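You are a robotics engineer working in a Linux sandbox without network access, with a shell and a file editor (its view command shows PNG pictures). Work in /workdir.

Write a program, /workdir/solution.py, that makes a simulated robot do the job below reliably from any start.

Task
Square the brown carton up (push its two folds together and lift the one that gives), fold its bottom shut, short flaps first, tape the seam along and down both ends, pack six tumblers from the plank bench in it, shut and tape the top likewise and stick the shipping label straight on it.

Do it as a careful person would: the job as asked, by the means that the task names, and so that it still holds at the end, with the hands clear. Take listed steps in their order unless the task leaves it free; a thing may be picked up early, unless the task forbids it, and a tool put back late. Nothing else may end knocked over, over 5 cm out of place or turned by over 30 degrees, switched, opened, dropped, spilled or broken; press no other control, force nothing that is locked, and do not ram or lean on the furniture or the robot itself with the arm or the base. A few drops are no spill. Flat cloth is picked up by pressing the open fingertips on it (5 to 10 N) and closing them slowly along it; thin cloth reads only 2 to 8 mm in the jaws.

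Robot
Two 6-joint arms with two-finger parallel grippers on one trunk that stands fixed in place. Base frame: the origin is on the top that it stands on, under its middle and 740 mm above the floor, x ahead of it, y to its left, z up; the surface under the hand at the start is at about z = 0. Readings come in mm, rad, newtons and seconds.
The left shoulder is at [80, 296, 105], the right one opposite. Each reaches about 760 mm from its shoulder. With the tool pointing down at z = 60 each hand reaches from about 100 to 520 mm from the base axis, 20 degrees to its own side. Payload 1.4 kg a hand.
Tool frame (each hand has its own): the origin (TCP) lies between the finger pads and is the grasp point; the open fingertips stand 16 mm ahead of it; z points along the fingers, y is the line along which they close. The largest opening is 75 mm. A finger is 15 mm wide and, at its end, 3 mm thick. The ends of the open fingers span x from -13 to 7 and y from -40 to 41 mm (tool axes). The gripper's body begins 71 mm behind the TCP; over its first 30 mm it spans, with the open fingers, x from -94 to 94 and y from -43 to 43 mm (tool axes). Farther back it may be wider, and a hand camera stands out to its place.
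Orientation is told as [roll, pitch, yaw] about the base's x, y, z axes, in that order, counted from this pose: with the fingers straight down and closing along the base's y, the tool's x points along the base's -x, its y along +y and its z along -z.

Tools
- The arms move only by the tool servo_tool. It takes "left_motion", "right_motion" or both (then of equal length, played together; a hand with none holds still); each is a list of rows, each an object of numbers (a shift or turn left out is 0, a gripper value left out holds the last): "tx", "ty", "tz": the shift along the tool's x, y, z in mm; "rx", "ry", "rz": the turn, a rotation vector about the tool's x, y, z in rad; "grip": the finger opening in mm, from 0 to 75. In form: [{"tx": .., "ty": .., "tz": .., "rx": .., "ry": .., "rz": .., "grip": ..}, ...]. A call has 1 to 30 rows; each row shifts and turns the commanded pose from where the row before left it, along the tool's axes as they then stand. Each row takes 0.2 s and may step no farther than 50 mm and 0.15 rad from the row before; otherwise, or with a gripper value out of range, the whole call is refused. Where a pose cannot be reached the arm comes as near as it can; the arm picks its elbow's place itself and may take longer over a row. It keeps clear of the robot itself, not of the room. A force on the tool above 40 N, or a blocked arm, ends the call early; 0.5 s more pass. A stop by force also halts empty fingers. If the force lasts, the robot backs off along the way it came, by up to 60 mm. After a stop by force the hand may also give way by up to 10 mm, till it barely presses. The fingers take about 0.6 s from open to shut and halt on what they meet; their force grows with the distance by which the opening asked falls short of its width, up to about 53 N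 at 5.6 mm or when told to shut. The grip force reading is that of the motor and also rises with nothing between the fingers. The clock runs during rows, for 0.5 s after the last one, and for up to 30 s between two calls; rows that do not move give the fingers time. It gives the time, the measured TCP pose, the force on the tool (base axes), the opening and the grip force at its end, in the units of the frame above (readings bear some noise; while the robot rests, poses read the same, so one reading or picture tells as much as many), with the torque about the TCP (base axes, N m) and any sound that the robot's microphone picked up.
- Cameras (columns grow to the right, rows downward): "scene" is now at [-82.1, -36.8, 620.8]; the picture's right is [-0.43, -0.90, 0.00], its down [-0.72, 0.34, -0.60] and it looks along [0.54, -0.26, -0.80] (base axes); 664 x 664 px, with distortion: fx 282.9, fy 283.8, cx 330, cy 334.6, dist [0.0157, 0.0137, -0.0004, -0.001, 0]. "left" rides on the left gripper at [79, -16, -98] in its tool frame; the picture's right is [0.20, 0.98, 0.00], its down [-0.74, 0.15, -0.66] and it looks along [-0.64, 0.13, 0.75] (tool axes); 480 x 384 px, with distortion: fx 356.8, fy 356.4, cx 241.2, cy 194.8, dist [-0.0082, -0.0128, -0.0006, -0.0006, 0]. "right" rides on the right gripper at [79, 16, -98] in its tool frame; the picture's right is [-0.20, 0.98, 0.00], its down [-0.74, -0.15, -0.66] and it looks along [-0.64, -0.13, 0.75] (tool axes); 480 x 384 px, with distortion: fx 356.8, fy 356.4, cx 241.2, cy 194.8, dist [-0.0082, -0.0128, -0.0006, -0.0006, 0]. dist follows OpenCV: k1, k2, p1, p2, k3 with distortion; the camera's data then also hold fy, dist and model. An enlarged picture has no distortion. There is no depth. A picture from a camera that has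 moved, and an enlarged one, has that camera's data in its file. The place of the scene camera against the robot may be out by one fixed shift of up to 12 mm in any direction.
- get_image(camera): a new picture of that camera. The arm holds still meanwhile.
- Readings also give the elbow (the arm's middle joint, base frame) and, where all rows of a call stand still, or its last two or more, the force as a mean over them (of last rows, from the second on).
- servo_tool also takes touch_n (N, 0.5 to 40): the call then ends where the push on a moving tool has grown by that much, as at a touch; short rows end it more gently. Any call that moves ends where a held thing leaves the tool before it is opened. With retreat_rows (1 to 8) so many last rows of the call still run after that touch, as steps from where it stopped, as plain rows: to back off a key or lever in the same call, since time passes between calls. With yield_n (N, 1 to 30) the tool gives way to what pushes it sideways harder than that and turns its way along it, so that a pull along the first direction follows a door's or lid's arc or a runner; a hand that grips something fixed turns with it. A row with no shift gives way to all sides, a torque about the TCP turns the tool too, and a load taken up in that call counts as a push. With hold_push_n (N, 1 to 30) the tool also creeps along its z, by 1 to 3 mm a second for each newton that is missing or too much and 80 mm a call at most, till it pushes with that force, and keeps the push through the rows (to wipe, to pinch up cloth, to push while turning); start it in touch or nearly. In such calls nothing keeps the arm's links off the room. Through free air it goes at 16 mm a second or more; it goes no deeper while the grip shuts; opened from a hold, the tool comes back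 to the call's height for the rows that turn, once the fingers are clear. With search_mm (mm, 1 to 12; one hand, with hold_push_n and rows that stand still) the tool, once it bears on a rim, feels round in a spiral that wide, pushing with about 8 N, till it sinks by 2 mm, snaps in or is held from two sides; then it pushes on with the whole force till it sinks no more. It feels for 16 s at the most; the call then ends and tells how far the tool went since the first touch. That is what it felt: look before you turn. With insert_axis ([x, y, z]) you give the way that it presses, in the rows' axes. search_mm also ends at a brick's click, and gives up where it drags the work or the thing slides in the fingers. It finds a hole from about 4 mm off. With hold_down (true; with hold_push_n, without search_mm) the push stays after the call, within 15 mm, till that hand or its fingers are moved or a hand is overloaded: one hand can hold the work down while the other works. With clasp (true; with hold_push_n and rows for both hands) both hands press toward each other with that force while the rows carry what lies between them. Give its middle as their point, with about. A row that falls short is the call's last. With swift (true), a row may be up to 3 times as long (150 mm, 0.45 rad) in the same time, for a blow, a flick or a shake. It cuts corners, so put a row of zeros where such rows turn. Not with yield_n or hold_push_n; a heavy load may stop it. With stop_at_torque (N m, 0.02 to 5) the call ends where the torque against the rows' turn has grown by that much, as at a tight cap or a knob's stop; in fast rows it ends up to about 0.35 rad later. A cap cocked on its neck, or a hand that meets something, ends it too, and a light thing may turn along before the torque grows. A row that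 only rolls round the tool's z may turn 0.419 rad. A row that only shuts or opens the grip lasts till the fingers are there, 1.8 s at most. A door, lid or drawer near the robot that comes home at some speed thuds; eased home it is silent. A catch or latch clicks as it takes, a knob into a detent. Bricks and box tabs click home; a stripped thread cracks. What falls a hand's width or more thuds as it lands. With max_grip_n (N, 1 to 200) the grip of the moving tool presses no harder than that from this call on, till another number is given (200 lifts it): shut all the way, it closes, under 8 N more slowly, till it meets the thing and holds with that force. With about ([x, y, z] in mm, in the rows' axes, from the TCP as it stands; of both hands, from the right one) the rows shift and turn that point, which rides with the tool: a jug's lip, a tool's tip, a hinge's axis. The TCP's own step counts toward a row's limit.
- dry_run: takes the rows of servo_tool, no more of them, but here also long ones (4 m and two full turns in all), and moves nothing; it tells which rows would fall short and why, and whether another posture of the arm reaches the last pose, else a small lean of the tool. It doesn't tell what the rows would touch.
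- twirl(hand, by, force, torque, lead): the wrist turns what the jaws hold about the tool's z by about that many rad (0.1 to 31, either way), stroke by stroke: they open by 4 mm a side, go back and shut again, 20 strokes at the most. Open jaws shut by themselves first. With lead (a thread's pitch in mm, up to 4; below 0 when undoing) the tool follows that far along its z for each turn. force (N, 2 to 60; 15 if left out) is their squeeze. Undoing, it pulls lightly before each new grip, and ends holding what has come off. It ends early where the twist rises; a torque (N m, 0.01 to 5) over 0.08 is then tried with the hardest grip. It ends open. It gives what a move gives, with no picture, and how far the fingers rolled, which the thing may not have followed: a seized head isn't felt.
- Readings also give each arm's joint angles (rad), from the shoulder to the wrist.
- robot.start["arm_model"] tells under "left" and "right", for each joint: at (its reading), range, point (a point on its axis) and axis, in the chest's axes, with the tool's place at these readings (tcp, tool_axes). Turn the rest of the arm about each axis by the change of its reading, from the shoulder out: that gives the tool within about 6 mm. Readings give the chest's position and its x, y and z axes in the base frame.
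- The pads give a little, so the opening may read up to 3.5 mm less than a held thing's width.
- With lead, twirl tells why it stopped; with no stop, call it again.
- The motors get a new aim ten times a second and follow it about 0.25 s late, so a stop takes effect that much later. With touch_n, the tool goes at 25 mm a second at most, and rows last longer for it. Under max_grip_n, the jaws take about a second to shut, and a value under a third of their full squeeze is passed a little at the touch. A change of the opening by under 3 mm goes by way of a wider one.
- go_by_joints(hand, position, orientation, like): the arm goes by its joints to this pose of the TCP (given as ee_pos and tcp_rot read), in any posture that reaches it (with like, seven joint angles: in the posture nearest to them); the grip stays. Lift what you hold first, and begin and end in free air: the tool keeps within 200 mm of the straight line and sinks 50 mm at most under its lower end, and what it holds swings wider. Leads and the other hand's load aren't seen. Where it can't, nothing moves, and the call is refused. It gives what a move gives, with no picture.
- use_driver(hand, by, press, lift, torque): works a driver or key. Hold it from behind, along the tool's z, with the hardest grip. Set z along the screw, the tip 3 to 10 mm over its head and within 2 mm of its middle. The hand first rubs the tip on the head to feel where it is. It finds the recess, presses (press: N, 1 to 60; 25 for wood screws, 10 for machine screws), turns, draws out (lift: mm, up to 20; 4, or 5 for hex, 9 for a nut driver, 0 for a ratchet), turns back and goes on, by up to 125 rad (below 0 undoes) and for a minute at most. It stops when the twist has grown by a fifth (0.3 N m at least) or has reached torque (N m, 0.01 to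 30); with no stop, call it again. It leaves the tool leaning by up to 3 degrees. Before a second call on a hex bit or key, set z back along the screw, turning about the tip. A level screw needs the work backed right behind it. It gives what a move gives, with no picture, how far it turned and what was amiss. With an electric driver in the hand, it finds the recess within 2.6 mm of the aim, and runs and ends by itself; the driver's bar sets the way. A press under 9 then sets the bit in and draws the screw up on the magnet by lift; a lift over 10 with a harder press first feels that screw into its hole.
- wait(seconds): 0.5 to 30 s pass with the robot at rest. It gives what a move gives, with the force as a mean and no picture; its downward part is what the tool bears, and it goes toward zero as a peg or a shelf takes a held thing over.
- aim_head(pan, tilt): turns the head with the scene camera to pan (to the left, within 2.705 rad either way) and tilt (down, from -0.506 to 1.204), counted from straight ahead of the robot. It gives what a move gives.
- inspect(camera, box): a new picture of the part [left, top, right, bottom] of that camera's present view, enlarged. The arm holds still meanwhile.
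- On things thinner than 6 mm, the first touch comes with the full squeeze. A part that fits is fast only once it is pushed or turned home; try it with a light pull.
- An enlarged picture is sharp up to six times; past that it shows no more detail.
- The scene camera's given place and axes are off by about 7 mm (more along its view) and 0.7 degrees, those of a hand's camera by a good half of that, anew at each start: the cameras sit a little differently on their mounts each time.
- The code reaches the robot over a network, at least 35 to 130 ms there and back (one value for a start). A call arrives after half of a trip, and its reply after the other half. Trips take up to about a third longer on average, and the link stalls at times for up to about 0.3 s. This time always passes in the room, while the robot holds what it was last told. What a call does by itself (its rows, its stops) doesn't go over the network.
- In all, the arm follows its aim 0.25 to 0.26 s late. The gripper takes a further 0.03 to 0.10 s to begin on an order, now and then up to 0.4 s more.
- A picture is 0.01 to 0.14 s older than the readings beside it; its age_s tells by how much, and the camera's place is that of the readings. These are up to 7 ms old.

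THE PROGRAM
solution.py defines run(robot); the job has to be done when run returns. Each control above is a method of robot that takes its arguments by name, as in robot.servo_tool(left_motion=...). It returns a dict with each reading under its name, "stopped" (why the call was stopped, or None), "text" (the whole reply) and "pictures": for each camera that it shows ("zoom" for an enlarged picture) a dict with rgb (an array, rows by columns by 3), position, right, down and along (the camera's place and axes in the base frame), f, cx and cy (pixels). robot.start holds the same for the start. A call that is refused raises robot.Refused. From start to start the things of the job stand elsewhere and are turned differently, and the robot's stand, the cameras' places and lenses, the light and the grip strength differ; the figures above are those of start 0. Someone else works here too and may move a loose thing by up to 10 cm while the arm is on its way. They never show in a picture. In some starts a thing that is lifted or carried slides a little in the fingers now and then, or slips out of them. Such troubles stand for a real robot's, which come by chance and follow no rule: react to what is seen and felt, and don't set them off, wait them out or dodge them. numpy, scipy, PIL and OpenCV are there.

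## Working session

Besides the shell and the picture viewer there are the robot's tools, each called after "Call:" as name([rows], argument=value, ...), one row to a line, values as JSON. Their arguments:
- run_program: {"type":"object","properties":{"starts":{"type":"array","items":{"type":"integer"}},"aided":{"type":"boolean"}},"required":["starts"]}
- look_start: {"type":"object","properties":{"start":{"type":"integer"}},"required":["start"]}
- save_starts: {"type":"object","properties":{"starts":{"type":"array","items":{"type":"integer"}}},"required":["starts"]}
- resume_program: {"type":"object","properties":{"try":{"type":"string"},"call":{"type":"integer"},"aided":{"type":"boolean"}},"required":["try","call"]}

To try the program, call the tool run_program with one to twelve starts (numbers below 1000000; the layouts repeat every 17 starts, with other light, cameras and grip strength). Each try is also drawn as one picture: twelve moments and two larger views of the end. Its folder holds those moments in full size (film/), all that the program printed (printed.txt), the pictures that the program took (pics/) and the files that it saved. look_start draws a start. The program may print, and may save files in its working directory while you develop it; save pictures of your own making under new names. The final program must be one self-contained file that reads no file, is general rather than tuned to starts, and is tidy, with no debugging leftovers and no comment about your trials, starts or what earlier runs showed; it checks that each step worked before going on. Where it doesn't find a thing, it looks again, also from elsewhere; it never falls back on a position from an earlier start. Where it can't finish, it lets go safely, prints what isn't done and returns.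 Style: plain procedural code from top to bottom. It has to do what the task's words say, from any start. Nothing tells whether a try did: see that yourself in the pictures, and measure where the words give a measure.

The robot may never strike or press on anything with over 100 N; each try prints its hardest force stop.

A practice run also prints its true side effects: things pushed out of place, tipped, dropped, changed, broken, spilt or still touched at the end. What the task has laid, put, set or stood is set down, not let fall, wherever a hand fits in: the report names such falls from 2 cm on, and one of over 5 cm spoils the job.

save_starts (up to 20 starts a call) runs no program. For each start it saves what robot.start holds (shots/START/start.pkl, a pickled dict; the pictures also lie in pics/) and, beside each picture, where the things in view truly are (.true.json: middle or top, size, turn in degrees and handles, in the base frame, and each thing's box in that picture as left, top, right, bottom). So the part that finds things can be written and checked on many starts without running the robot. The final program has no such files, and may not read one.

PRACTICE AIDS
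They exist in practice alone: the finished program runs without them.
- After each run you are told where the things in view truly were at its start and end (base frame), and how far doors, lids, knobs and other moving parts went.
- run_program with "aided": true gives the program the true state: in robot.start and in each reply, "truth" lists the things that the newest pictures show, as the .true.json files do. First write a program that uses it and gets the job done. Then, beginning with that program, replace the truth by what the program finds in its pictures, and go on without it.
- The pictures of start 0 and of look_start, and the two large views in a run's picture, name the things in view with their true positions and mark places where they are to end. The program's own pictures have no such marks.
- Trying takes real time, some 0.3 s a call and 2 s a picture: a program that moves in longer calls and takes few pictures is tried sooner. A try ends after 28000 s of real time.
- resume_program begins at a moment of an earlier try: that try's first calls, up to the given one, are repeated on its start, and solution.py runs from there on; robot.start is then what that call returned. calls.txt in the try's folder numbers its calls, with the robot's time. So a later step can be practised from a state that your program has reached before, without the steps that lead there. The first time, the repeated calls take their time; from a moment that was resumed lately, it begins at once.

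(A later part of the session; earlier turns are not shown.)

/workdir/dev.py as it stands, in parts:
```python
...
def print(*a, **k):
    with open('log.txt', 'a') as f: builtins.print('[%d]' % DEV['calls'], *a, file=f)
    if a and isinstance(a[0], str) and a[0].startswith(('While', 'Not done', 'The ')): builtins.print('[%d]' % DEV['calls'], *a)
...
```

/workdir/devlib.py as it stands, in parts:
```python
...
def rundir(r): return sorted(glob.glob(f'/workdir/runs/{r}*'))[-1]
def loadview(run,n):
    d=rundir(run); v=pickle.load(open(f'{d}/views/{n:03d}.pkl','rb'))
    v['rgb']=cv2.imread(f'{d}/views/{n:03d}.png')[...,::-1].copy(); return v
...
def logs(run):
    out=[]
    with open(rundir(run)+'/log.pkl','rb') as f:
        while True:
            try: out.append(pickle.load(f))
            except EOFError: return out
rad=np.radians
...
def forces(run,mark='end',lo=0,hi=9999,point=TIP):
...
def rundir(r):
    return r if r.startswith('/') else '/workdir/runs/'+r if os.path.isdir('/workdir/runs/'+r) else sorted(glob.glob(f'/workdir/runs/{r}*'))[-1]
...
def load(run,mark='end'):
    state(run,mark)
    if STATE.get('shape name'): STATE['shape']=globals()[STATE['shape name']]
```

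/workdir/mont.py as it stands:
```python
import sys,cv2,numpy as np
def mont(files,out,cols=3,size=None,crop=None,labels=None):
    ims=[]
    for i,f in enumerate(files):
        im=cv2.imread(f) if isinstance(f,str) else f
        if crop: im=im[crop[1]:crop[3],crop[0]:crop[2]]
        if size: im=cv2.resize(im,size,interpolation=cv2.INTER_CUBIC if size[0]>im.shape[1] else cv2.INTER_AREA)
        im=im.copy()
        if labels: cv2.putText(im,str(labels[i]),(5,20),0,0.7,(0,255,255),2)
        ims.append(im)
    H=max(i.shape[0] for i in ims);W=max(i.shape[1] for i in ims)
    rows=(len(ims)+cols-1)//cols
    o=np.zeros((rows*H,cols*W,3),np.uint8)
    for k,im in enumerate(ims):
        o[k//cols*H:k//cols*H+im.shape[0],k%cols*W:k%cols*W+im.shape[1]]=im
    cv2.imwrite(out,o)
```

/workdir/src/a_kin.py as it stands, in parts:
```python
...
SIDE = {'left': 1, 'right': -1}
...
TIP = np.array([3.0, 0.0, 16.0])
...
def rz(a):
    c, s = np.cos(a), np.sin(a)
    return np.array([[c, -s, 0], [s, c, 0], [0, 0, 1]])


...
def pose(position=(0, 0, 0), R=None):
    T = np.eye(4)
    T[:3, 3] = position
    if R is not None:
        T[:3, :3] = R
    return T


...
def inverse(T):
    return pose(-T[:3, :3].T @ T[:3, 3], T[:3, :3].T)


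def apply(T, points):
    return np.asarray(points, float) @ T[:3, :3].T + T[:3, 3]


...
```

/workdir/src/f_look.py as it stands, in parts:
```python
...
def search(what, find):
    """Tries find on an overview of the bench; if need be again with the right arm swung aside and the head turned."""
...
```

```bash
cd /workdir; awk -F'[][]' '$2>=585' runs/102_start136/log.txt | cut -c1-200 | head -30; echo; awk -F'[][]' '$2>=520' runs/102_start148/log.txt | cut -c1-200 | head -70; cat src/l_label.py
```

```text
[585] gun [ 598.99 -718.33] 49.7 0.7 [ 643. -638.] []
[585] gun from home 10.952404879932876 5.38713978002733
[585] gun from home 10.952404879932876 5.38713978002733
[585] MARK return_gun clock 1103.2 real 1482 cpu 62
[587] label plan 14 [191.02 -31.79] 10 right -50.0 1
[597] label slip [-2.05 -2.43] -2.15485331161336 [97.71 75.12] 20
[609]        C=([176,39,47.0],10,90) Fb=90 Ft=90 K=93 Kt=90 L=87 Lt=90 R=87 Rt=90
[614]    carton [192. -32.] 10.5 [0.78 0.86 2.5 ]
[614]        C=([176,39,47.0],10,90) Kt=90
[614] While sticking the label on: the label does not lie on the carton
[614]  ['stick_label']
[614] MARK trouble1 clock 1151.6 real 1552 cpu 63
[616]        C=([176,39,47.0],10,90) Kt=90
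[619]    carton [192. -32.] 10.5 [0.77 0.86 2.5 ]
[619]        C=([176,39,47.0],10,90) Kt=90
[620]    carton [192. -32.] 10.5 [0.77 0.86 2.5 ]
[620]        C=([176,39,47.0],10,90) Kt=90
[620] While sticking the label on: the label does not lie on the carton
[620]  ['stick_label']
[620] MARK trouble2 clock 1153.9 real 1561 cpu 64
[622]        C=([176,39,47.0],10,90) Kt=90
[625]    carton [192. -32.] 10.6 [0.79 0.86 2.5 ]
[625]        C=([176,39,47.0],10,90) Kt=90
[626]    carton [192. -32.] 10.6 [0.8  0.86 2.5 ]
[626]        C=([176,39,47.0],10,90) Kt=90
[626] While sticking the label on: the label does not lie on the carton
[626]  ['stick_label']
[626] MARK trouble3 clock 1156.6 real 1571 cpu 65
[628]        C=([176,39,47.0],10,90) Kt=90
[628] MARK end clock 1156.6 real 1575 cpu 65

[522]        C=([175,34,48.0],10,90) Ft=1 I=([188,-36,8.0],10,None) K=92 Kb=90 Kt=90 L=88 Lt=90 Rt=90
[522] long flap left 25
[526]        C=([175,34,48.0],10,90) Ft=19 I=([188,-36,8.0],10,None) K=92 Kb=90 Kt=90 L=88 Lt=90 Rt=90
[528]        C=([175,34,48.0],10,90) Ft=41 I=([188,-36,8.0],10,None) K=92 Kb=90 Kt=90 L=88 Lt=90 Rt=90
[532]        C=([175,34,47.0],10,90) Fb=90 Ft=90 I=([188,-36,8.0],10,None) K=92 Kb=90 Kt=90 Lt=90 Rt=90
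[535]        C=([176,34,47.0],10,90) Fb=90 Ft=52 I=([188,-37,8.0],10,None) K=92 Kt=53 L=88 Lt=88 Rt=88
[537]    carton [188. -37.] 10.7 [0.84 0.41 0.84 0.  ]
[537]        C=([176,34,47.0],10,90) I=([188,-37,8.0],10,None) Kt=53
[537] flap 2 53 0.97
[537] flap 3 53 0.97
[537] flaps [87, 87, 53, 53]
[537] MARK fold_top clock 940.3 real 1272 cpu 68
[537] flap 2 53 0.97
[537] flap 3 53 0.97
[537] flaps [87, 87, 53, 53]
[539] gun [ 314.56 -602.35] 10.6 0.87 [ 400. -568.] []
[539] gun goal [ 314.56 -602.35] 10.619676889566925
[541] confirm gun 1.0 [1.2 2.  0. ] 0.9
[546] palm 14.345669551339633
[548] confirm 0.86 0.86 1
[549]    palm at [-43.  -15.    5.5]
[550]    palm at [-43.  -13.   -1.5]
[551]    carton [188. -35.] 10.7 [0.86 0.  ]
[551]        C=([176,35,47.0],10,90) Fb=90 Ft=90 K=92 Kb=90 Kt=90 L=88 Lt=90 R=88 Rb=90 Rt=90
[551] palm 25
[552]    HEARD thud
[553]    STOP ['stopped in row 3 (right hand): the held thing left the tool; the commanded pose is now the measured one']
[553] While taping the top: a move ended early: stopped in row 3 (right hand): the held thing left the tool; the commanded pose is now the measured one
[553]  ['tape_top', 'tape_shut', 'tape_seam', 'travel', 'play']
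[553] MARK trouble3 clock 973.9 real 1317 cpu 70
[555]        C=([173,35,47.0],11,90) Fb=90 Ft=79 K=92 Kb=90 Kt=80 L=88 Lt=89 R=88 Rb=90 Rt=89
[562]    carton [186. -35.] 10.7 [0.83 0.83 0.  ]
[562]        C=([173,35,47.0],11,90) Kt=53
[564] flap 2 56 0.97
[564] flap 3 50 0.97
[564] flaps [87, 87, 56, 50]
[566] gun [ 644.83 -309.42] 126.5 0.21 [ 577. -248.] []
[567] gun [ 583.6  -207.21] -86.4 0.13 [ 607. -296.] []
[570] gun [ 644.87 -309.3 ] 126.6 0.19 [ 577. -248.] []
[571] gun [ 583.92 -205.65] -84.5 0.15 [ 610. -294.] []
[574] gun [ 644.22 -308.93] 126.4 0.23 [ 576. -247.] []
[575] gun [ 584.89 -213.59] -87.4 0.15 [ 607. -303.] []
[579] gun [ 644.16 -308.96] 126.9 0.17 [ 576. -248.] []
[580] gun [ 649.   -320.32] -28.9 0.15 [ 736. -348.] []
[582] While taping the top: tape gun not found
[582]  ['tape_top', 'tape_shut', 'take_gun', 'see_gun', 'search']
[582] MARK trouble4 clock 999.6 real 1369 cpu 75
[584]        C=([173,35,47.0],11,90) Kt=53
[584] MARK end clock 999.6 real 1372 cpu 75


# ---------------------------------------------------------------- the label

LABEL_SITES = [place(240, -60, 30), place(200, 40, 10), place(200, -40, -20), place(230, 40, 35), place(260, -100, 30),
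               place(200, 40, -25), place(180, 100, 0), place(220, -120, 0), place(200, -120, 35)]
LABEL_OUTLINE = np.array([(x, y, z) for x, z in ((50, -18), (0, -5)) for y in (-38, 38)], float)


def pinch(azimuth, lean, up, back=0):
    """The fingers above and below the label's free end, in the label's frame."""
    return fingers_at(vec(-35, -20 * np.sin(azimuth), 0) - back * rz(azimuth) @ X, wedge(azimuth, np.pi / 2 - lean, up))


def laying_poses(spot, azimuth, up, pitch):
    """The label hangs steeply, touches down with its far end and is bent down along the spot. Held aslant, it veers a
    little toward where the fingers point."""
    x, z = 50 - 85 * np.cos(pitch + 0.08), 85 * np.sin(pitch + 0.08)
    spot = spot @ place(0, 0, -1.2 * np.sign(azimuth))
    return [spot @ pose((along, 0, height), ry(pitch)) @ pose(35 * X) @ pinch(azimuth, 0, up)
            for along, height in ((x, z + 40), (x, z + 10), (x, z - 2), (x - 10, z - 14), (x - 24, z - 32), (-28, 22))]


def dab_poses(hand, spot, alongs, other=None):
    """The roomiest way to press the fingertips on the label at these places along it: above each, then on it."""
    turns = (leaning(-SIDE[hand] * azimuth, tilt) @ rz(roll)
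             for tilt in (0.3, 0.5, 0.7) for azimuth in (0.9, 1.25, 0.5, 1.6) for roll in (0, 0.7, -0.7))
    return roomiest(hand, ([fingers_at(apply(spot, (x, 0, z)), R) for x in alongs for z in (35, 0)] for R in turns),
                    36, ['carton'], other, ample=12)


def label_plan():
    """The best way to pick the label and to lay it along the seam on one half of the carton, with the carton where it
    stands or at another site: its margin, the site, the hand, the poses for both and for the helping hand, the spot."""
    label, here, best = STATE['label'], STATE['carton'], (-np.inf,)
    for site in [here] + LABEL_SITES:
        note_carton(here, TOP_TAPED)
        limit = 14 if site is here else min(14, carrying_room(site))
        note_carton(site, TOP_TAPED)
        for hand, azimuth, up in itertools.product(('right', 'left'), np.radians([0, 25, -25, 50, -50, 75, -75]), (1, -1)):
            if best[0] >= limit:
                break
            ways = ([shifted(label @ pinch(azimuth, lean, up, 35), 50 * Z), label @ pinch(azimuth, lean, up, 35),
                     label @ pinch(azimuth, lean, up), shifted(label @ pinch(azimuth, lean, up), 75 * Z)] for lean in (0.4, 0.5, 0.3))
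            picking, pick = roomiest(hand, ways, 30, ['label', 'feeder'], ample=limit)
            for side, turn, pitch in itertools.product((-1, 1), (0, 180), (1.0, 1.15)):
                if picking <= best[0]:
                    break
                spot = site @ place(0, 26 * side, turn) @ pose(97 * Z)
                laying, lay = roomiest(hand, [laying_poses(spot, azimuth, up, pitch)], 0, ample=picking)
                if laying > best[0]:
                    helping, help_poses = dab_poses(OTHER[hand], spot, [32], arm_at(hand, lay[-1], 0))
                    if min(laying, helping + 2) > best[0]:
                        best = (min(laying, helping + 2), site, hand, pick, lay, help_poses, spot, azimuth, up)
        if best[0] >= 11:
            break
    note_carton(here, TOP_TAPED)
    print('label plan', round(best[0]), best[1][:2, 3], round(np.degrees(yaw_of(best[1]))), best[2], np.degrees(best[7]), best[8])  # DEV
    return best


def confirm_label():
    """With the hands beside it, makes sure that the label still lies where it did, from the head or else from a hand."""
    label = STATE['label']
    if not (label_shows(look_at(corners(label, (-90, 90), (-80, 80), (0,))), label) or any(label_shows(look(h), label) for h in SIDE)):
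        raise Trouble('the label has been moved')


def showing_poses(hand, grip, near):
    """Poses above the carton, like the one given, in which the held label faces the head camera."""
    def miss(q, middle):
        label = true_pose(hand, q) @ inverse(grip)
        return np.r_[label[:3, 2] - unit(STATE['overview']['T'][:3, 3] - label[:3, 3]), (label[:3, 3] - middle) / 250, (q - like) / 30]

    low, high = np.add(joint_range(hand), [[0.1], [-0.1]])
    like = np.clip(true_joints(hand, near), low + 1e-3, high - 1e-3)
    for middle in STATE['carton'][:3, 3] + [(0, 0, 200), (30, 0, 250), (50, -70 * SIDE[hand], 230), (0, -70 * SIDE[hand], 300)]:
        fit = least_squares(miss, like, bounds=(low, high), args=(middle,))
        if np.linalg.norm(fit.fun[:3]) < 0.3:
            yield [true_pose(hand, fit.x)]


def label_slip(hand, grip, near):
    """Shows the held label to the head camera. Gives the shift and turn by which it has slid in the fingers."""
    margin, way = roomiest(hand, showing_poses(hand, grip, near), ample=20)
    if margin < 10:
        return np.eye(4)
    travel(**{hand: way[0]})
    pause(0.5)
    frame = where(hand) @ inverse(grip)
    label, size = fit_label(look_at(corners(frame, (-90, 90), (-80, 80), (0,))), frame)
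    slip = inverse(frame) @ label
    print('label slip', slip[:2, 3], np.degrees(yaw_of(slip)), size, margin)  # DEV
    return slip if np.abs(size - (100, 76)).max() < 8 and abs(yaw_of(slip)) > 0.05 else np.eye(4)


def lay_label(hand, pick, lay, help_poses, azimuth, up):
    """Pinches the label off the feeder and lays it; the other hand pins it while the fingers slide off."""
    helper, grip = OTHER[hand], pinch(azimuth, 0, up)
    park(helper)
    travel({hand: 30}, **{hand: pick[0]})
    confirm_label()
    lead = steer(hand, pick[1], within=2, step=15)
    steer(hand, pick[2], lead=lead, within=2)
    set_grip(hand, 0, max_grip_n=200)
    STATE['holding'][hand] = ('label', None, None)
    STATE['held'][hand] = apply(inverse(grip), LABEL_OUTLINE)
    move(step=6, **{hand: pick[3]})
    STATE['labelled'] = True
    del STATE['solids']['label']
    slip = label_slip(hand, grip, lay[0])
    lay = [T @ inverse(slip @ grip) @ grip for T in lay]
    travel(**{hand: lay[0]})
    lead = 0 * Z
    for T in lay[1:]:
        lead = steer(hand, T, lead=lead, within=2, step=6)
    STATE['held'][hand] = np.zeros((0, 3))
    travel({helper: 36}, **{helper: help_poses[0]})
    dab(helper, help_poses[1], 8)
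    snap()  # DEV
    let_go(hand, 16)
    move(step=6, **{hand: aim(hand) @ pose(-50 * Z)})
    move(step=15, **{helper: help_poses[0], hand: raised(hand, aim(hand), 20)})
    park('left', 'right')


def dab(hand, T, push):
    """Presses straight down at T, without a sideways slide."""
    lead = steer(hand, shifted(T, 14 * Z), within=2, axes=(1, 1, 0))
    move(step=6, **{hand: shifted(pushing(hand, T, -push * Z), lead)})


def smooth_label(spot):
    """Presses the label on from its middle to its ends."""
    plans = [(*dab_poses(h, spot, (0, 36, -20, -38)), h) for h in SIDE]
    _, poses, hand = max(plans, key=lambda plan: plan[0])
    travel({hand: 36}, **{hand: poses[0]})
    for above, T in zip(poses[::2], poses[1::2]):
        move(step=20, **{hand: above})
        dab(hand, T, 8)
        move(step=12, **{hand: above})
    park(hand)
```

```bash
cd /workdir; cat > t2.py <<'EOF'
from devlib import *
ims=[]
for r,n in (('102_start131',161),('102_start131',183),('102_start136',597),('102_start136',609),('102_start136',615),('102_start148',554),('102_start148',565),('102_start148',569),('102_start148',555)):
    try: im=loadview(r,n)['rgb'][...,::-1]
    except Exception as e: print(r,n,e); continue
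    im=cv2.resize(im,(520,520)); cv2.putText(im,'%s %d'%(r[-3:],n),(5,20),0,0.7,(0,255,255),2); ims.append(im)
while len(ims)%3: ims.append(0*ims[0])
cv2.imwrite('v/a.png',np.vstack([np.hstack(ims[i:i+3]) for i in range(0,len(ims),3)]))
EOF
python3 t2.py
```

```text
(no output)
```

View /workdir/v/a.png

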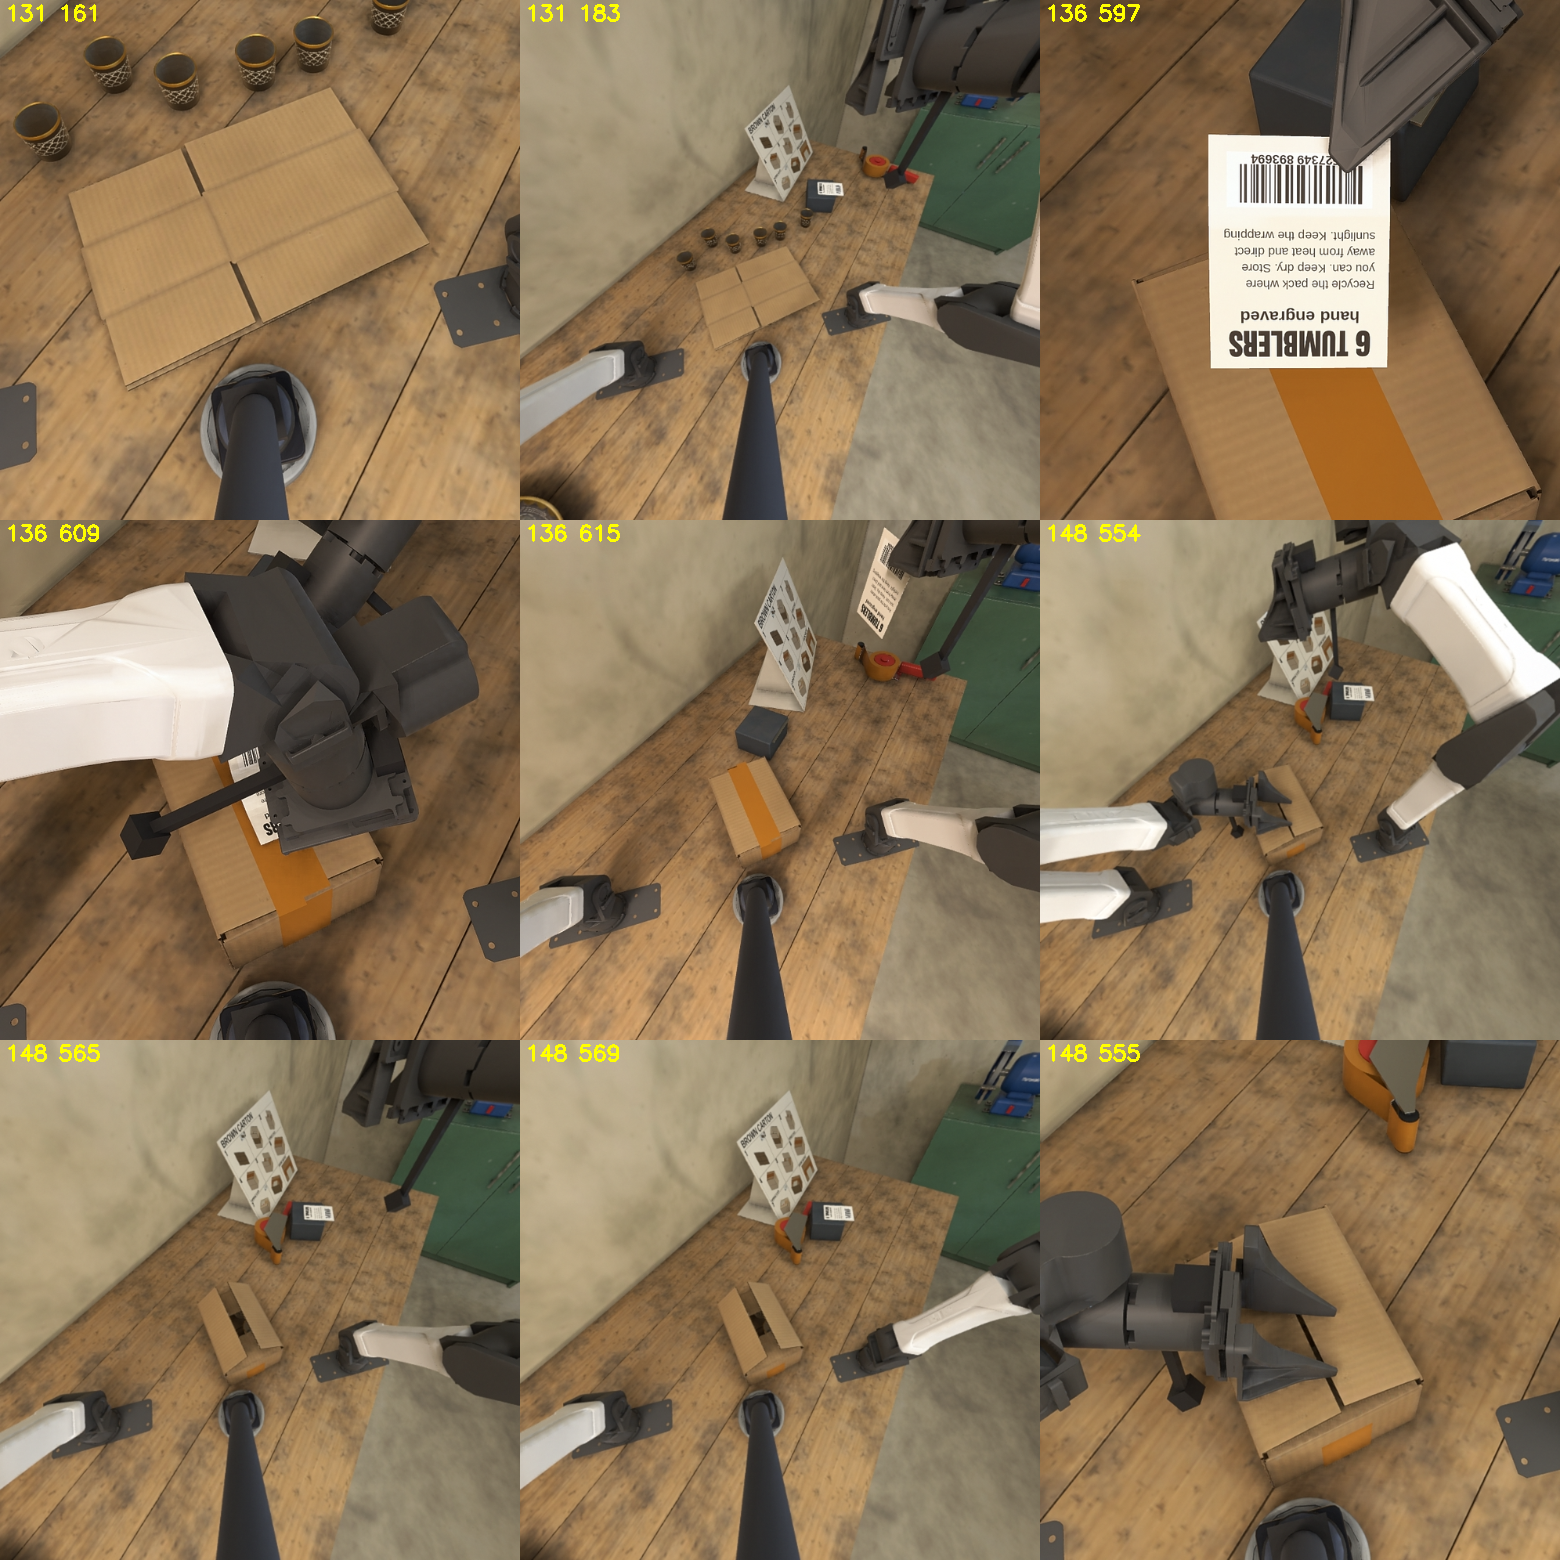

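```bash
cd /workdir; cat > t2.py <<'EOF'
from devlib import *
import re
forces('102_start136','end',598,613)
for r in sorted(glob.glob('runs/10[02]_start*')):
    r=r[5:]; t=open(rundir(r)+'/log.txt').read()
    m=re.search(r'\[(\d+)\] label plan (.*)\n(?:.*\n)*?\[(\d+)\] label slip (.*)\n(?:.*tight.*\n)*\[(\d+)\]',t)
    if not m: continue
    v=pickle.load(open(rundir(r)+'/views/%03d.pkl'%int(m[5]),'rb'))
    L=[x for x in v['truth'] if x['name']=='shipping label']
    if not L: print(r,m[2],'no truth'); continue
    L=L[0]; F=pose(L['centre'],rz(rad(L['yaw']+90)))
    print(r,m[2].split(']')[1],'|',m[4][:14],'|',L['centre'],L['yaw'],L.get('tilt'),*[(h,apply(inverse(F)@v['hands'][h],[TIP+Y*s*v['gaps'][h]/2 for s in ((1,-1) if v['gaps'][h]>10 else (0,))]).round().tolist()) for h in SIDE])
EOF
python3 t2.py; grep -n "6[01][0-9]" runs/102_start136/calls.txt | cut -c1-200 | sed -n 1,3p
```

```text
598 l tip [278. 260. 468.] F [-0.3 -0.4  0.1] | r tip [179. -76. 215.] F [ 0.6 -1.2  0.6]
599 l tip [278. 260. 468.] F [-0.3 -0.4  0.1] | r tip [178. -76. 187.] F [ 0.4 -0.7 -0. ]
600 l tip [278. 260. 468.] F [-0.3 -0.4  0.1] | r tip [178. -76. 176.] F [ 0.4 -0.5 -0.3]
601 l tip [278. 260. 468.] F [-0.3 -0.4  0.1] | r tip [187. -73. 165.] F [ 0.1 -0.3 -0.7]
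602 l tip [278. 260. 468.] F [-0.3 -0.4  0.1] | r tip [188. -75. 162.] F [ 0.2 -0.3 -0.5]
603 l tip [278. 260. 468.] F [-0.3 -0.4  0.1] | r tip [202. -71. 144.] F [ 0.2 -0.7 -0.2]
604 l tip [278. 260. 468.] F [-0.3 -0.4  0.1] | r tip [222. -67. 117.] F [ 1.4 -1.2  0.9]
605 l tip [278. 260. 468.] F [-0.3 -0.4  0.1] | r tip [225. -67. 119.] F [ 1.5 -1.   0.8]
606 l tip [164. -64. 134.] F [ 0.2 -0.1 -1. ] | r tip [228. -66. 120.] F [ 1.1 -0.9  0.4]
607 l tip [164. -64. 112.] F [ 0.3 -0.3 -0.6] | r tip [228. -66. 120.] F [ 1.1 -0.9  0.4]
608 l tip [161. -59. 100.] F [ 0.6 -0.7 -9.9] | r tip [228. -66. 120.] F [ 1.1 -0.9  0.4]
610 l tip [162. -59. 100.] F [ 0.6 -0.7 -9.9] | r tip [231. -66. 120.] F [ 0.4 -0.6  0.2]
611 l tip [162. -59. 100.] F [ 0.6 -0.7 -9.8] | r tip [ 250. -100.  147.] F [ 0.7 -1.6  1.5]
612 l tip [165. -63. 131.] F [-0.1  0.2  0.7] | r tip [ 254. -100.  167.] F [ 0.4 -1.   1.1]
613 l tip [278. 261. 466.] F [-0.5 -0.4  0.1] | r tip [ 292. -269.  455.] F [-1.6 -1.8  0.7]
100_start1  10 left -25.0 1 | [-1.28 -2.92]  | [203.0, -59.0, 113.0] -80.0 11 ('left', [[-34.0, 7.0, 8.0]]) ('right', [[10.0, 10.0, -7.0], [34.0, -14.0, -18.0]])
100_start120  12 left -25.0 1 | [ 0.38 -4.78]  | [202.0, -56.0, 113.0] -77.0 8 ('left', [[-35.0, 8.0, 7.0]]) ('right', [[6.0, 7.0, -8.0], [29.0, -19.0, -19.0]])
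100_start121  11 right 50.0 1 | [-3.97  1.65]  | [200.0, -54.0, 115.0] -78.0 21 ('left', [[35.0, 20.0, -20.0], [20.0, -12.0, -13.0]]) ('right', [[-32.0, -15.0, 5.0]])
100_start122  10 left -75.0 1 | [-5.8  -3.06]  | [199.0, -56.0, 110.0] -76.0 1 ('left', [[-35.0, 19.0, 7.0]]) ('right', [[22.0, 6.0, -11.0], [21.0, -29.0, -17.0]])
100_start123  10 right -50.0 1 | [ 0.46 -1.28]  | [175.0, -14.0, 113.0] 101.0 9 ('left', [[8.0, -3.0, -9.0], [42.0, -10.0, -16.0]]) ('right', [[-35.0, 15.0, 5.0]])
100_start124  11 right -50.0 1 | [ 1.01 -2.03]  | [176.0, -5.0, 112.0] 100.0 10 ('left', [[6.0, 1.0, -10.0], [40.0, -5.0, -17.0]]) ('right', [[-37.0, 17.0, 4.0]])
100_start126  9 right -50.0 1 | [-0.88  1.49]  | [178.0, -15.0, 113.0] 100.0 13 ('left', [[9.0, -4.0, -11.0], [43.0, -10.0, -17.0]]) ('right', [[-35.0, 13.0, 5.0]])
100_start129  11 right 50.0 1 | [1.91 3.15] 1. | [201.0, -49.0, 114.0] -76.0 16 ('left', [[38.0, 5.0, -18.0], [6.0, -10.0, -18.0]]) ('right', [[-36.0, -20.0, 5.0]])
100_start133  10 right -50.0 1 | [ 0.4  -0.99]  | [175.0, -13.0, 112.0] 100.0 7 ('left', [[8.0, -2.0, -9.0], [43.0, -9.0, -15.0]]) ('right', [[-36.0, 15.0, 5.0]])
102_start125  9 right 25.0 -1 | [2.72 3.32] 1. | [201.0, -61.0, 112.0] -83.0 10 ('left', [[35.0, 16.0, -14.0], [5.0, -3.0, -14.0]]) ('right', [[-36.0, -10.0, 8.0]])
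102_start126  10 right -50.0 1 | [-0.82  1.44]  | [177.0, -18.0, 112.0] 100.0 7 ('left', [[8.0, -2.0, -9.0], [42.0, -9.0, -16.0]]) ('right', [[-36.0, 14.0, 5.0]])
102_start128  10 left -50.0 1 | [-5.12 -4.23]  | [197.0, -64.0, 114.0] -80.0 11 ('left', [[-31.0, 18.0, 5.0]]) ('right', [[19.0, 12.0, -14.0], [33.0, -21.0, -20.0]])
102_start136  10 right -50.0 1 | [-2.05 -2.43]  | [191.0, -55.0, 116.0] 101.0 16 ('left', [[13.0, 2.0, -13.0], [47.0, -5.0, -20.0]]) ('right', [[-34.0, 18.0, 4.0]])
102_start138  11 right 50.0 1 | [-2.8   0.87]  | [201.0, -62.0, 114.0] -78.0 17 ('left', [[30.0, 20.0, -19.0], [16.0, -12.0, -12.0]]) ('right', [[-36.0, -14.0, 3.0]])
102_start139  10 left -75.0 1 | [-4.81 -4.55]  | [206.0, -61.0, 110.0] -78.0 1 ('left', [[-36.0, 20.0, 8.0]]) ('right', [[4.0, 7.0, -14.0], [27.0, -21.0, -14.0]])
102_start140  9 right -50.0 1 | [-0.49  0.01]  | [173.0, -16.0, 113.0] 99.0 9 ('left', [[8.0, -5.0, -10.0], [42.0, -10.0, -17.0]]) ('right', [[-36.0, 13.0, 4.0]])
102_start146  10 right 50.0 1 | [-0.73  2.52]  | [197.0, -56.0, 114.0] -79.0 12 ('left', [[38.0, 9.0, -18.0], [6.0, -7.0, -18.0]]) ('right', [[-34.0, -19.0, 4.0]])
102_start150  9 right -50.0 1 | [ 1.86 -4.37]  | [176.0, -4.0, 113.0] 99.0 12 ('left', [[13.0, 1.0, -11.0], [47.0, -5.0, -17.0]]) ('right', [[-35.0, 16.0, 6.0]])
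102_start152  9 right -50.0 1 | [ 1.89 -1.48]  | [182.0, -64.0, 113.0] 100.0 5 ('left', [[5.0, 2.0, -12.0], [39.0, -5.0, -18.0]]) ('right', [[-38.0, 18.0, 4.0]])
311:311 602.2 s servo_tool
312:312 603.6 s servo_tool
313:313 603.7 s inspect
```

```bash
cd /workdir; ls -d runs/09[2-9]_* runs/10[02]_* | wc -l; grep -A1 "While.*left the tool" runs/09*/log.txt runs/10*/log.txt | grep -v "^--" | sed 's/a move ended early: stopped in//; s/: the held thing left.*//; s/log.txt//' | cut -c1-170; grep -h "gun along" runs/09[5-9]*/log.txt runs/10[02]*/log.txt | awk '{printf "%s/%s ", $5,$6}'; cat > t2.py <<'EOF'
from devlib import *
load('102_start148','trouble3')
for n,cmd,r in logs('102_start148'):
    if 543<=n<=553: print(n,round(r['clock'],1),r['right_finger_gap'],r['right_grip_force'],r['right_ee_pos'],r.get('heard'))
for c in (554,565):
    print([t for t in loadview('102_start148',c)['truth'] if 'gun' in t['name'] or 'feeder' in t['name']])
EOF
python3 t2.py; sed -n '545,553p' runs/102_start148/calls.txt
```

```text
59
runs/093_start27/:[99] While making room:  row 2 (left hand)
runs/093_start27/-[99]  ['make_room', 'clear_tumblers', '<genexpr>', 'relocate', 'put_tumbler', 'travel', 'play']
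runs/096_start43/:[97] While making room:  row 12 (left hand)
runs/096_start43/-[97]  ['make_room', 'clear_tumblers', '<genexpr>', 'relocate', 'put_tumbler', 'travel', 'play']
runs/096_start49/:[117] While making room:  row 16 (left hand)
runs/096_start49/-[117]  ['make_room', 'clear_tumblers', '<genexpr>', 'relocate', 'put_tumbler', 'travel', 'play']
runs/099_start43/:[250] While taping the bottom:  row 8 (right hand)
runs/099_start43/-[250]  ['tape_bottom', 'tape_shut', 'take_gun', 'move', 'play']
runs/099_start43/:[269] While taping the bottom:  row 8 (right hand)
runs/099_start43/-[269]  ['tape_bottom', 'tape_shut', 'take_gun', 'move', 'play']
runs/099_start51/:[125] While making room:  row 5 (left hand)
runs/099_start51/-[125]  ['make_room', 'clear_tumblers', '<genexpr>', 'relocate', 'take_tumbler', 'grip_tumbler', 'move', 'play']
runs/099_start55/:[72] While making room:  row 12 (right hand)
runs/099_start55/-[72]  ['make_room', 'clear_tumblers', '<genexpr>', 'relocate', 'put_tumbler', 'travel', 'play']
runs/099_start55/:[436] While packing the tumblers:  row 5 (right hand)
runs/099_start55/-[436]  ['pack', 'pack_next', 'take_tumbler', 'grip_tumbler', 'move', 'play']
runs/100_start128/:[86] While making room:  row 2 (right hand)
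runs/100_start128/-[86]  ['make_room', 'clear_tumblers', '<genexpr>', 'relocate', 'put_tumbler', 'travel', 'play']
runs/100_start133/:[253] While taping the bottom:  row 5 (right hand)
runs/100_start133/-[253]  ['tape_bottom', 'tape_shut', 'tape_seam', 'hold_flaps_shut', 'travel', 'play']
runs/102_start128/:[140] While making room:  row 22 (right hand)
runs/102_start128/-[140]  ['make_room', 'clear_tumblers', '<genexpr>', 'relocate', 'put_tumbler', 'travel', 'play']
runs/102_start139/:[370] While packing the tumblers:  row 5 (left hand)
runs/102_start139/-[370]  ['pack', 'pack_next', 'take_tumbler', 'grip_tumbler', 'move', 'play']
runs/102_start148/:[402] While packing the tumblers:  row 5 (left hand)
runs/102_start148/-[402]  ['pack', 'pack_next', 'take_tumbler', 'grip_tumbler', 'move', 'play']
runs/102_start148/:[553] While taping the top:  row 3 (right hand)
runs/102_start148/-[553]  ['tape_top', 'tape_shut', 'tape_seam', 'travel', 'play']
-4.2/-5.2 -3.7/-4.7 -3.5/-11.8 -2.2/-10.5 1.2/-3.8 -0.2/-7.5 7.0/-24.5 -1.7/0.2 -2.0/-1.2 -1.2/-1.7 0.2/-2.2 -7.2/0.2 -3.8/-13.8 -1.8/-13.5 -4.0/-6.8 -4.2/-7.2 -0.9/-16.6 -1.4/-7.2 -0.8/-9.5 -1.2/-7.2 3.0/-2.5 5.5/-2.8 -7.2/0.2 -7.2/0.2 -7.2/0.2 -7.2/0.2 -0.1/-56.7 -7.2/0.2 -7.2/0.2 -7.2/0.2 -7.2/0.2 5.4/-53.5 -7.2/0.2 -7.2/0.2 -7.2/0.2 -7.2/0.2 6.4/-37.4 -7.2/0.2 -7.2/0.2 -7.2/0.2 -44.3/-62.5 8.6/-42.5 -7.2/0.2 -3.0/-66.0 -3.1/-58.7 -7.2/0.2 -0.2/-61.8 1.3/-57.1 -0.7/-4.2 -1.8/-4.0 -2.5/-8.5 -0.2/-7.0 -5.0/-7.8 -3.5/-7.2 3.2/-3.2 4.8/-3.8 -2.4/-3.3 1.8/-15.0 -1.0/-3.8 2.5/-2.8 -4.0/-7.2 -3.2/-6.5 1.5/-3.2 1.2/-2.5 -1.2/-2.8 -2.8/-3.8 -3.5/-9.2 -2.2/-9.0 0.2/-1.8 2.8/-1.0 -7.2/0.2 4.8/-2.2 -7.2/0.2 5.0/-11.2 0.2/-1.2 -1.2/-0.8 2.3/-2.3 1.3/-3.8 7.5/-7.8 2.8/-4.8 -2.8/-4.2 -2.2/-3.5 -1.2/-13.0 -1.7/-5.7 1.5/-3.6 -2.2/-2.2 -1.2/-2.2 -0.5/-3.2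 -0.5/-3.8 -5.0/-8.2 -4.2/-8.2 1.8/-1.2 0.2/-2.2 -2.0/-2.2 -5.0/-1.8 -7.2/-68.0 -0.9/15.9 -3.5/-67.0 1.7/-1.1 -2.0/-5.8 -2.0/-4.8 0.0/-3.6 -0.3/-2.7 -2.8/-4.8 -2.5/-3.5 0.5/-3.8 -1.2/-2.2 0.0/-1.8 4.5/-3.2 -0.2/-8.8 -3.7/-9.7 -3.0/-8.0 -2.2/-6.2 -0.8/-8.8 543 951.5 47.4 0.0 [333.5, -607.8, 39.4] None
544 952.3 47.4 0.1 [334.7, -605.5, 34.9] None
545 953.8 21.9 50.6 [335.3, -605.9, 33.8] None
546 956.3 21.9 50.5 [334.3, -605.3, 130.3] None
547 959.8 21.9 50.8 [334.2, -605.5, 131.4] None
549 964.2 21.9 50.9 [334.1, -605.7, 131.5] None
550 965.6 21.9 50.5 [334.1, -605.7, 131.6] None
552 972.7 22.2 0.0 [388.3, -94.6, 365.7] thud
553 973.9 0.1 38.6 [371.0, -74.5, 391.8] None
[{'name': 'red tape gun', 'centre': [575.0, -250.0, 27.0], 'size': [307.0, 125.0, 58.0], 'yaw': 146.0, 'tilt': 176, 'foot_top_z': [-13.0, 68.0], 'handles': [[644.0, -316.0, 21.0]]}]
[]
545 953.8 s servo_tool
546 956.3 s servo_tool
547 959.8 s servo_tool
548 959.9 s inspect
549 964.2 s servo_tool
550 965.6 s servo_tool
551 965.7 s inspect
552 972.7 s servo_tool
553 973.9 s servo_tool
```

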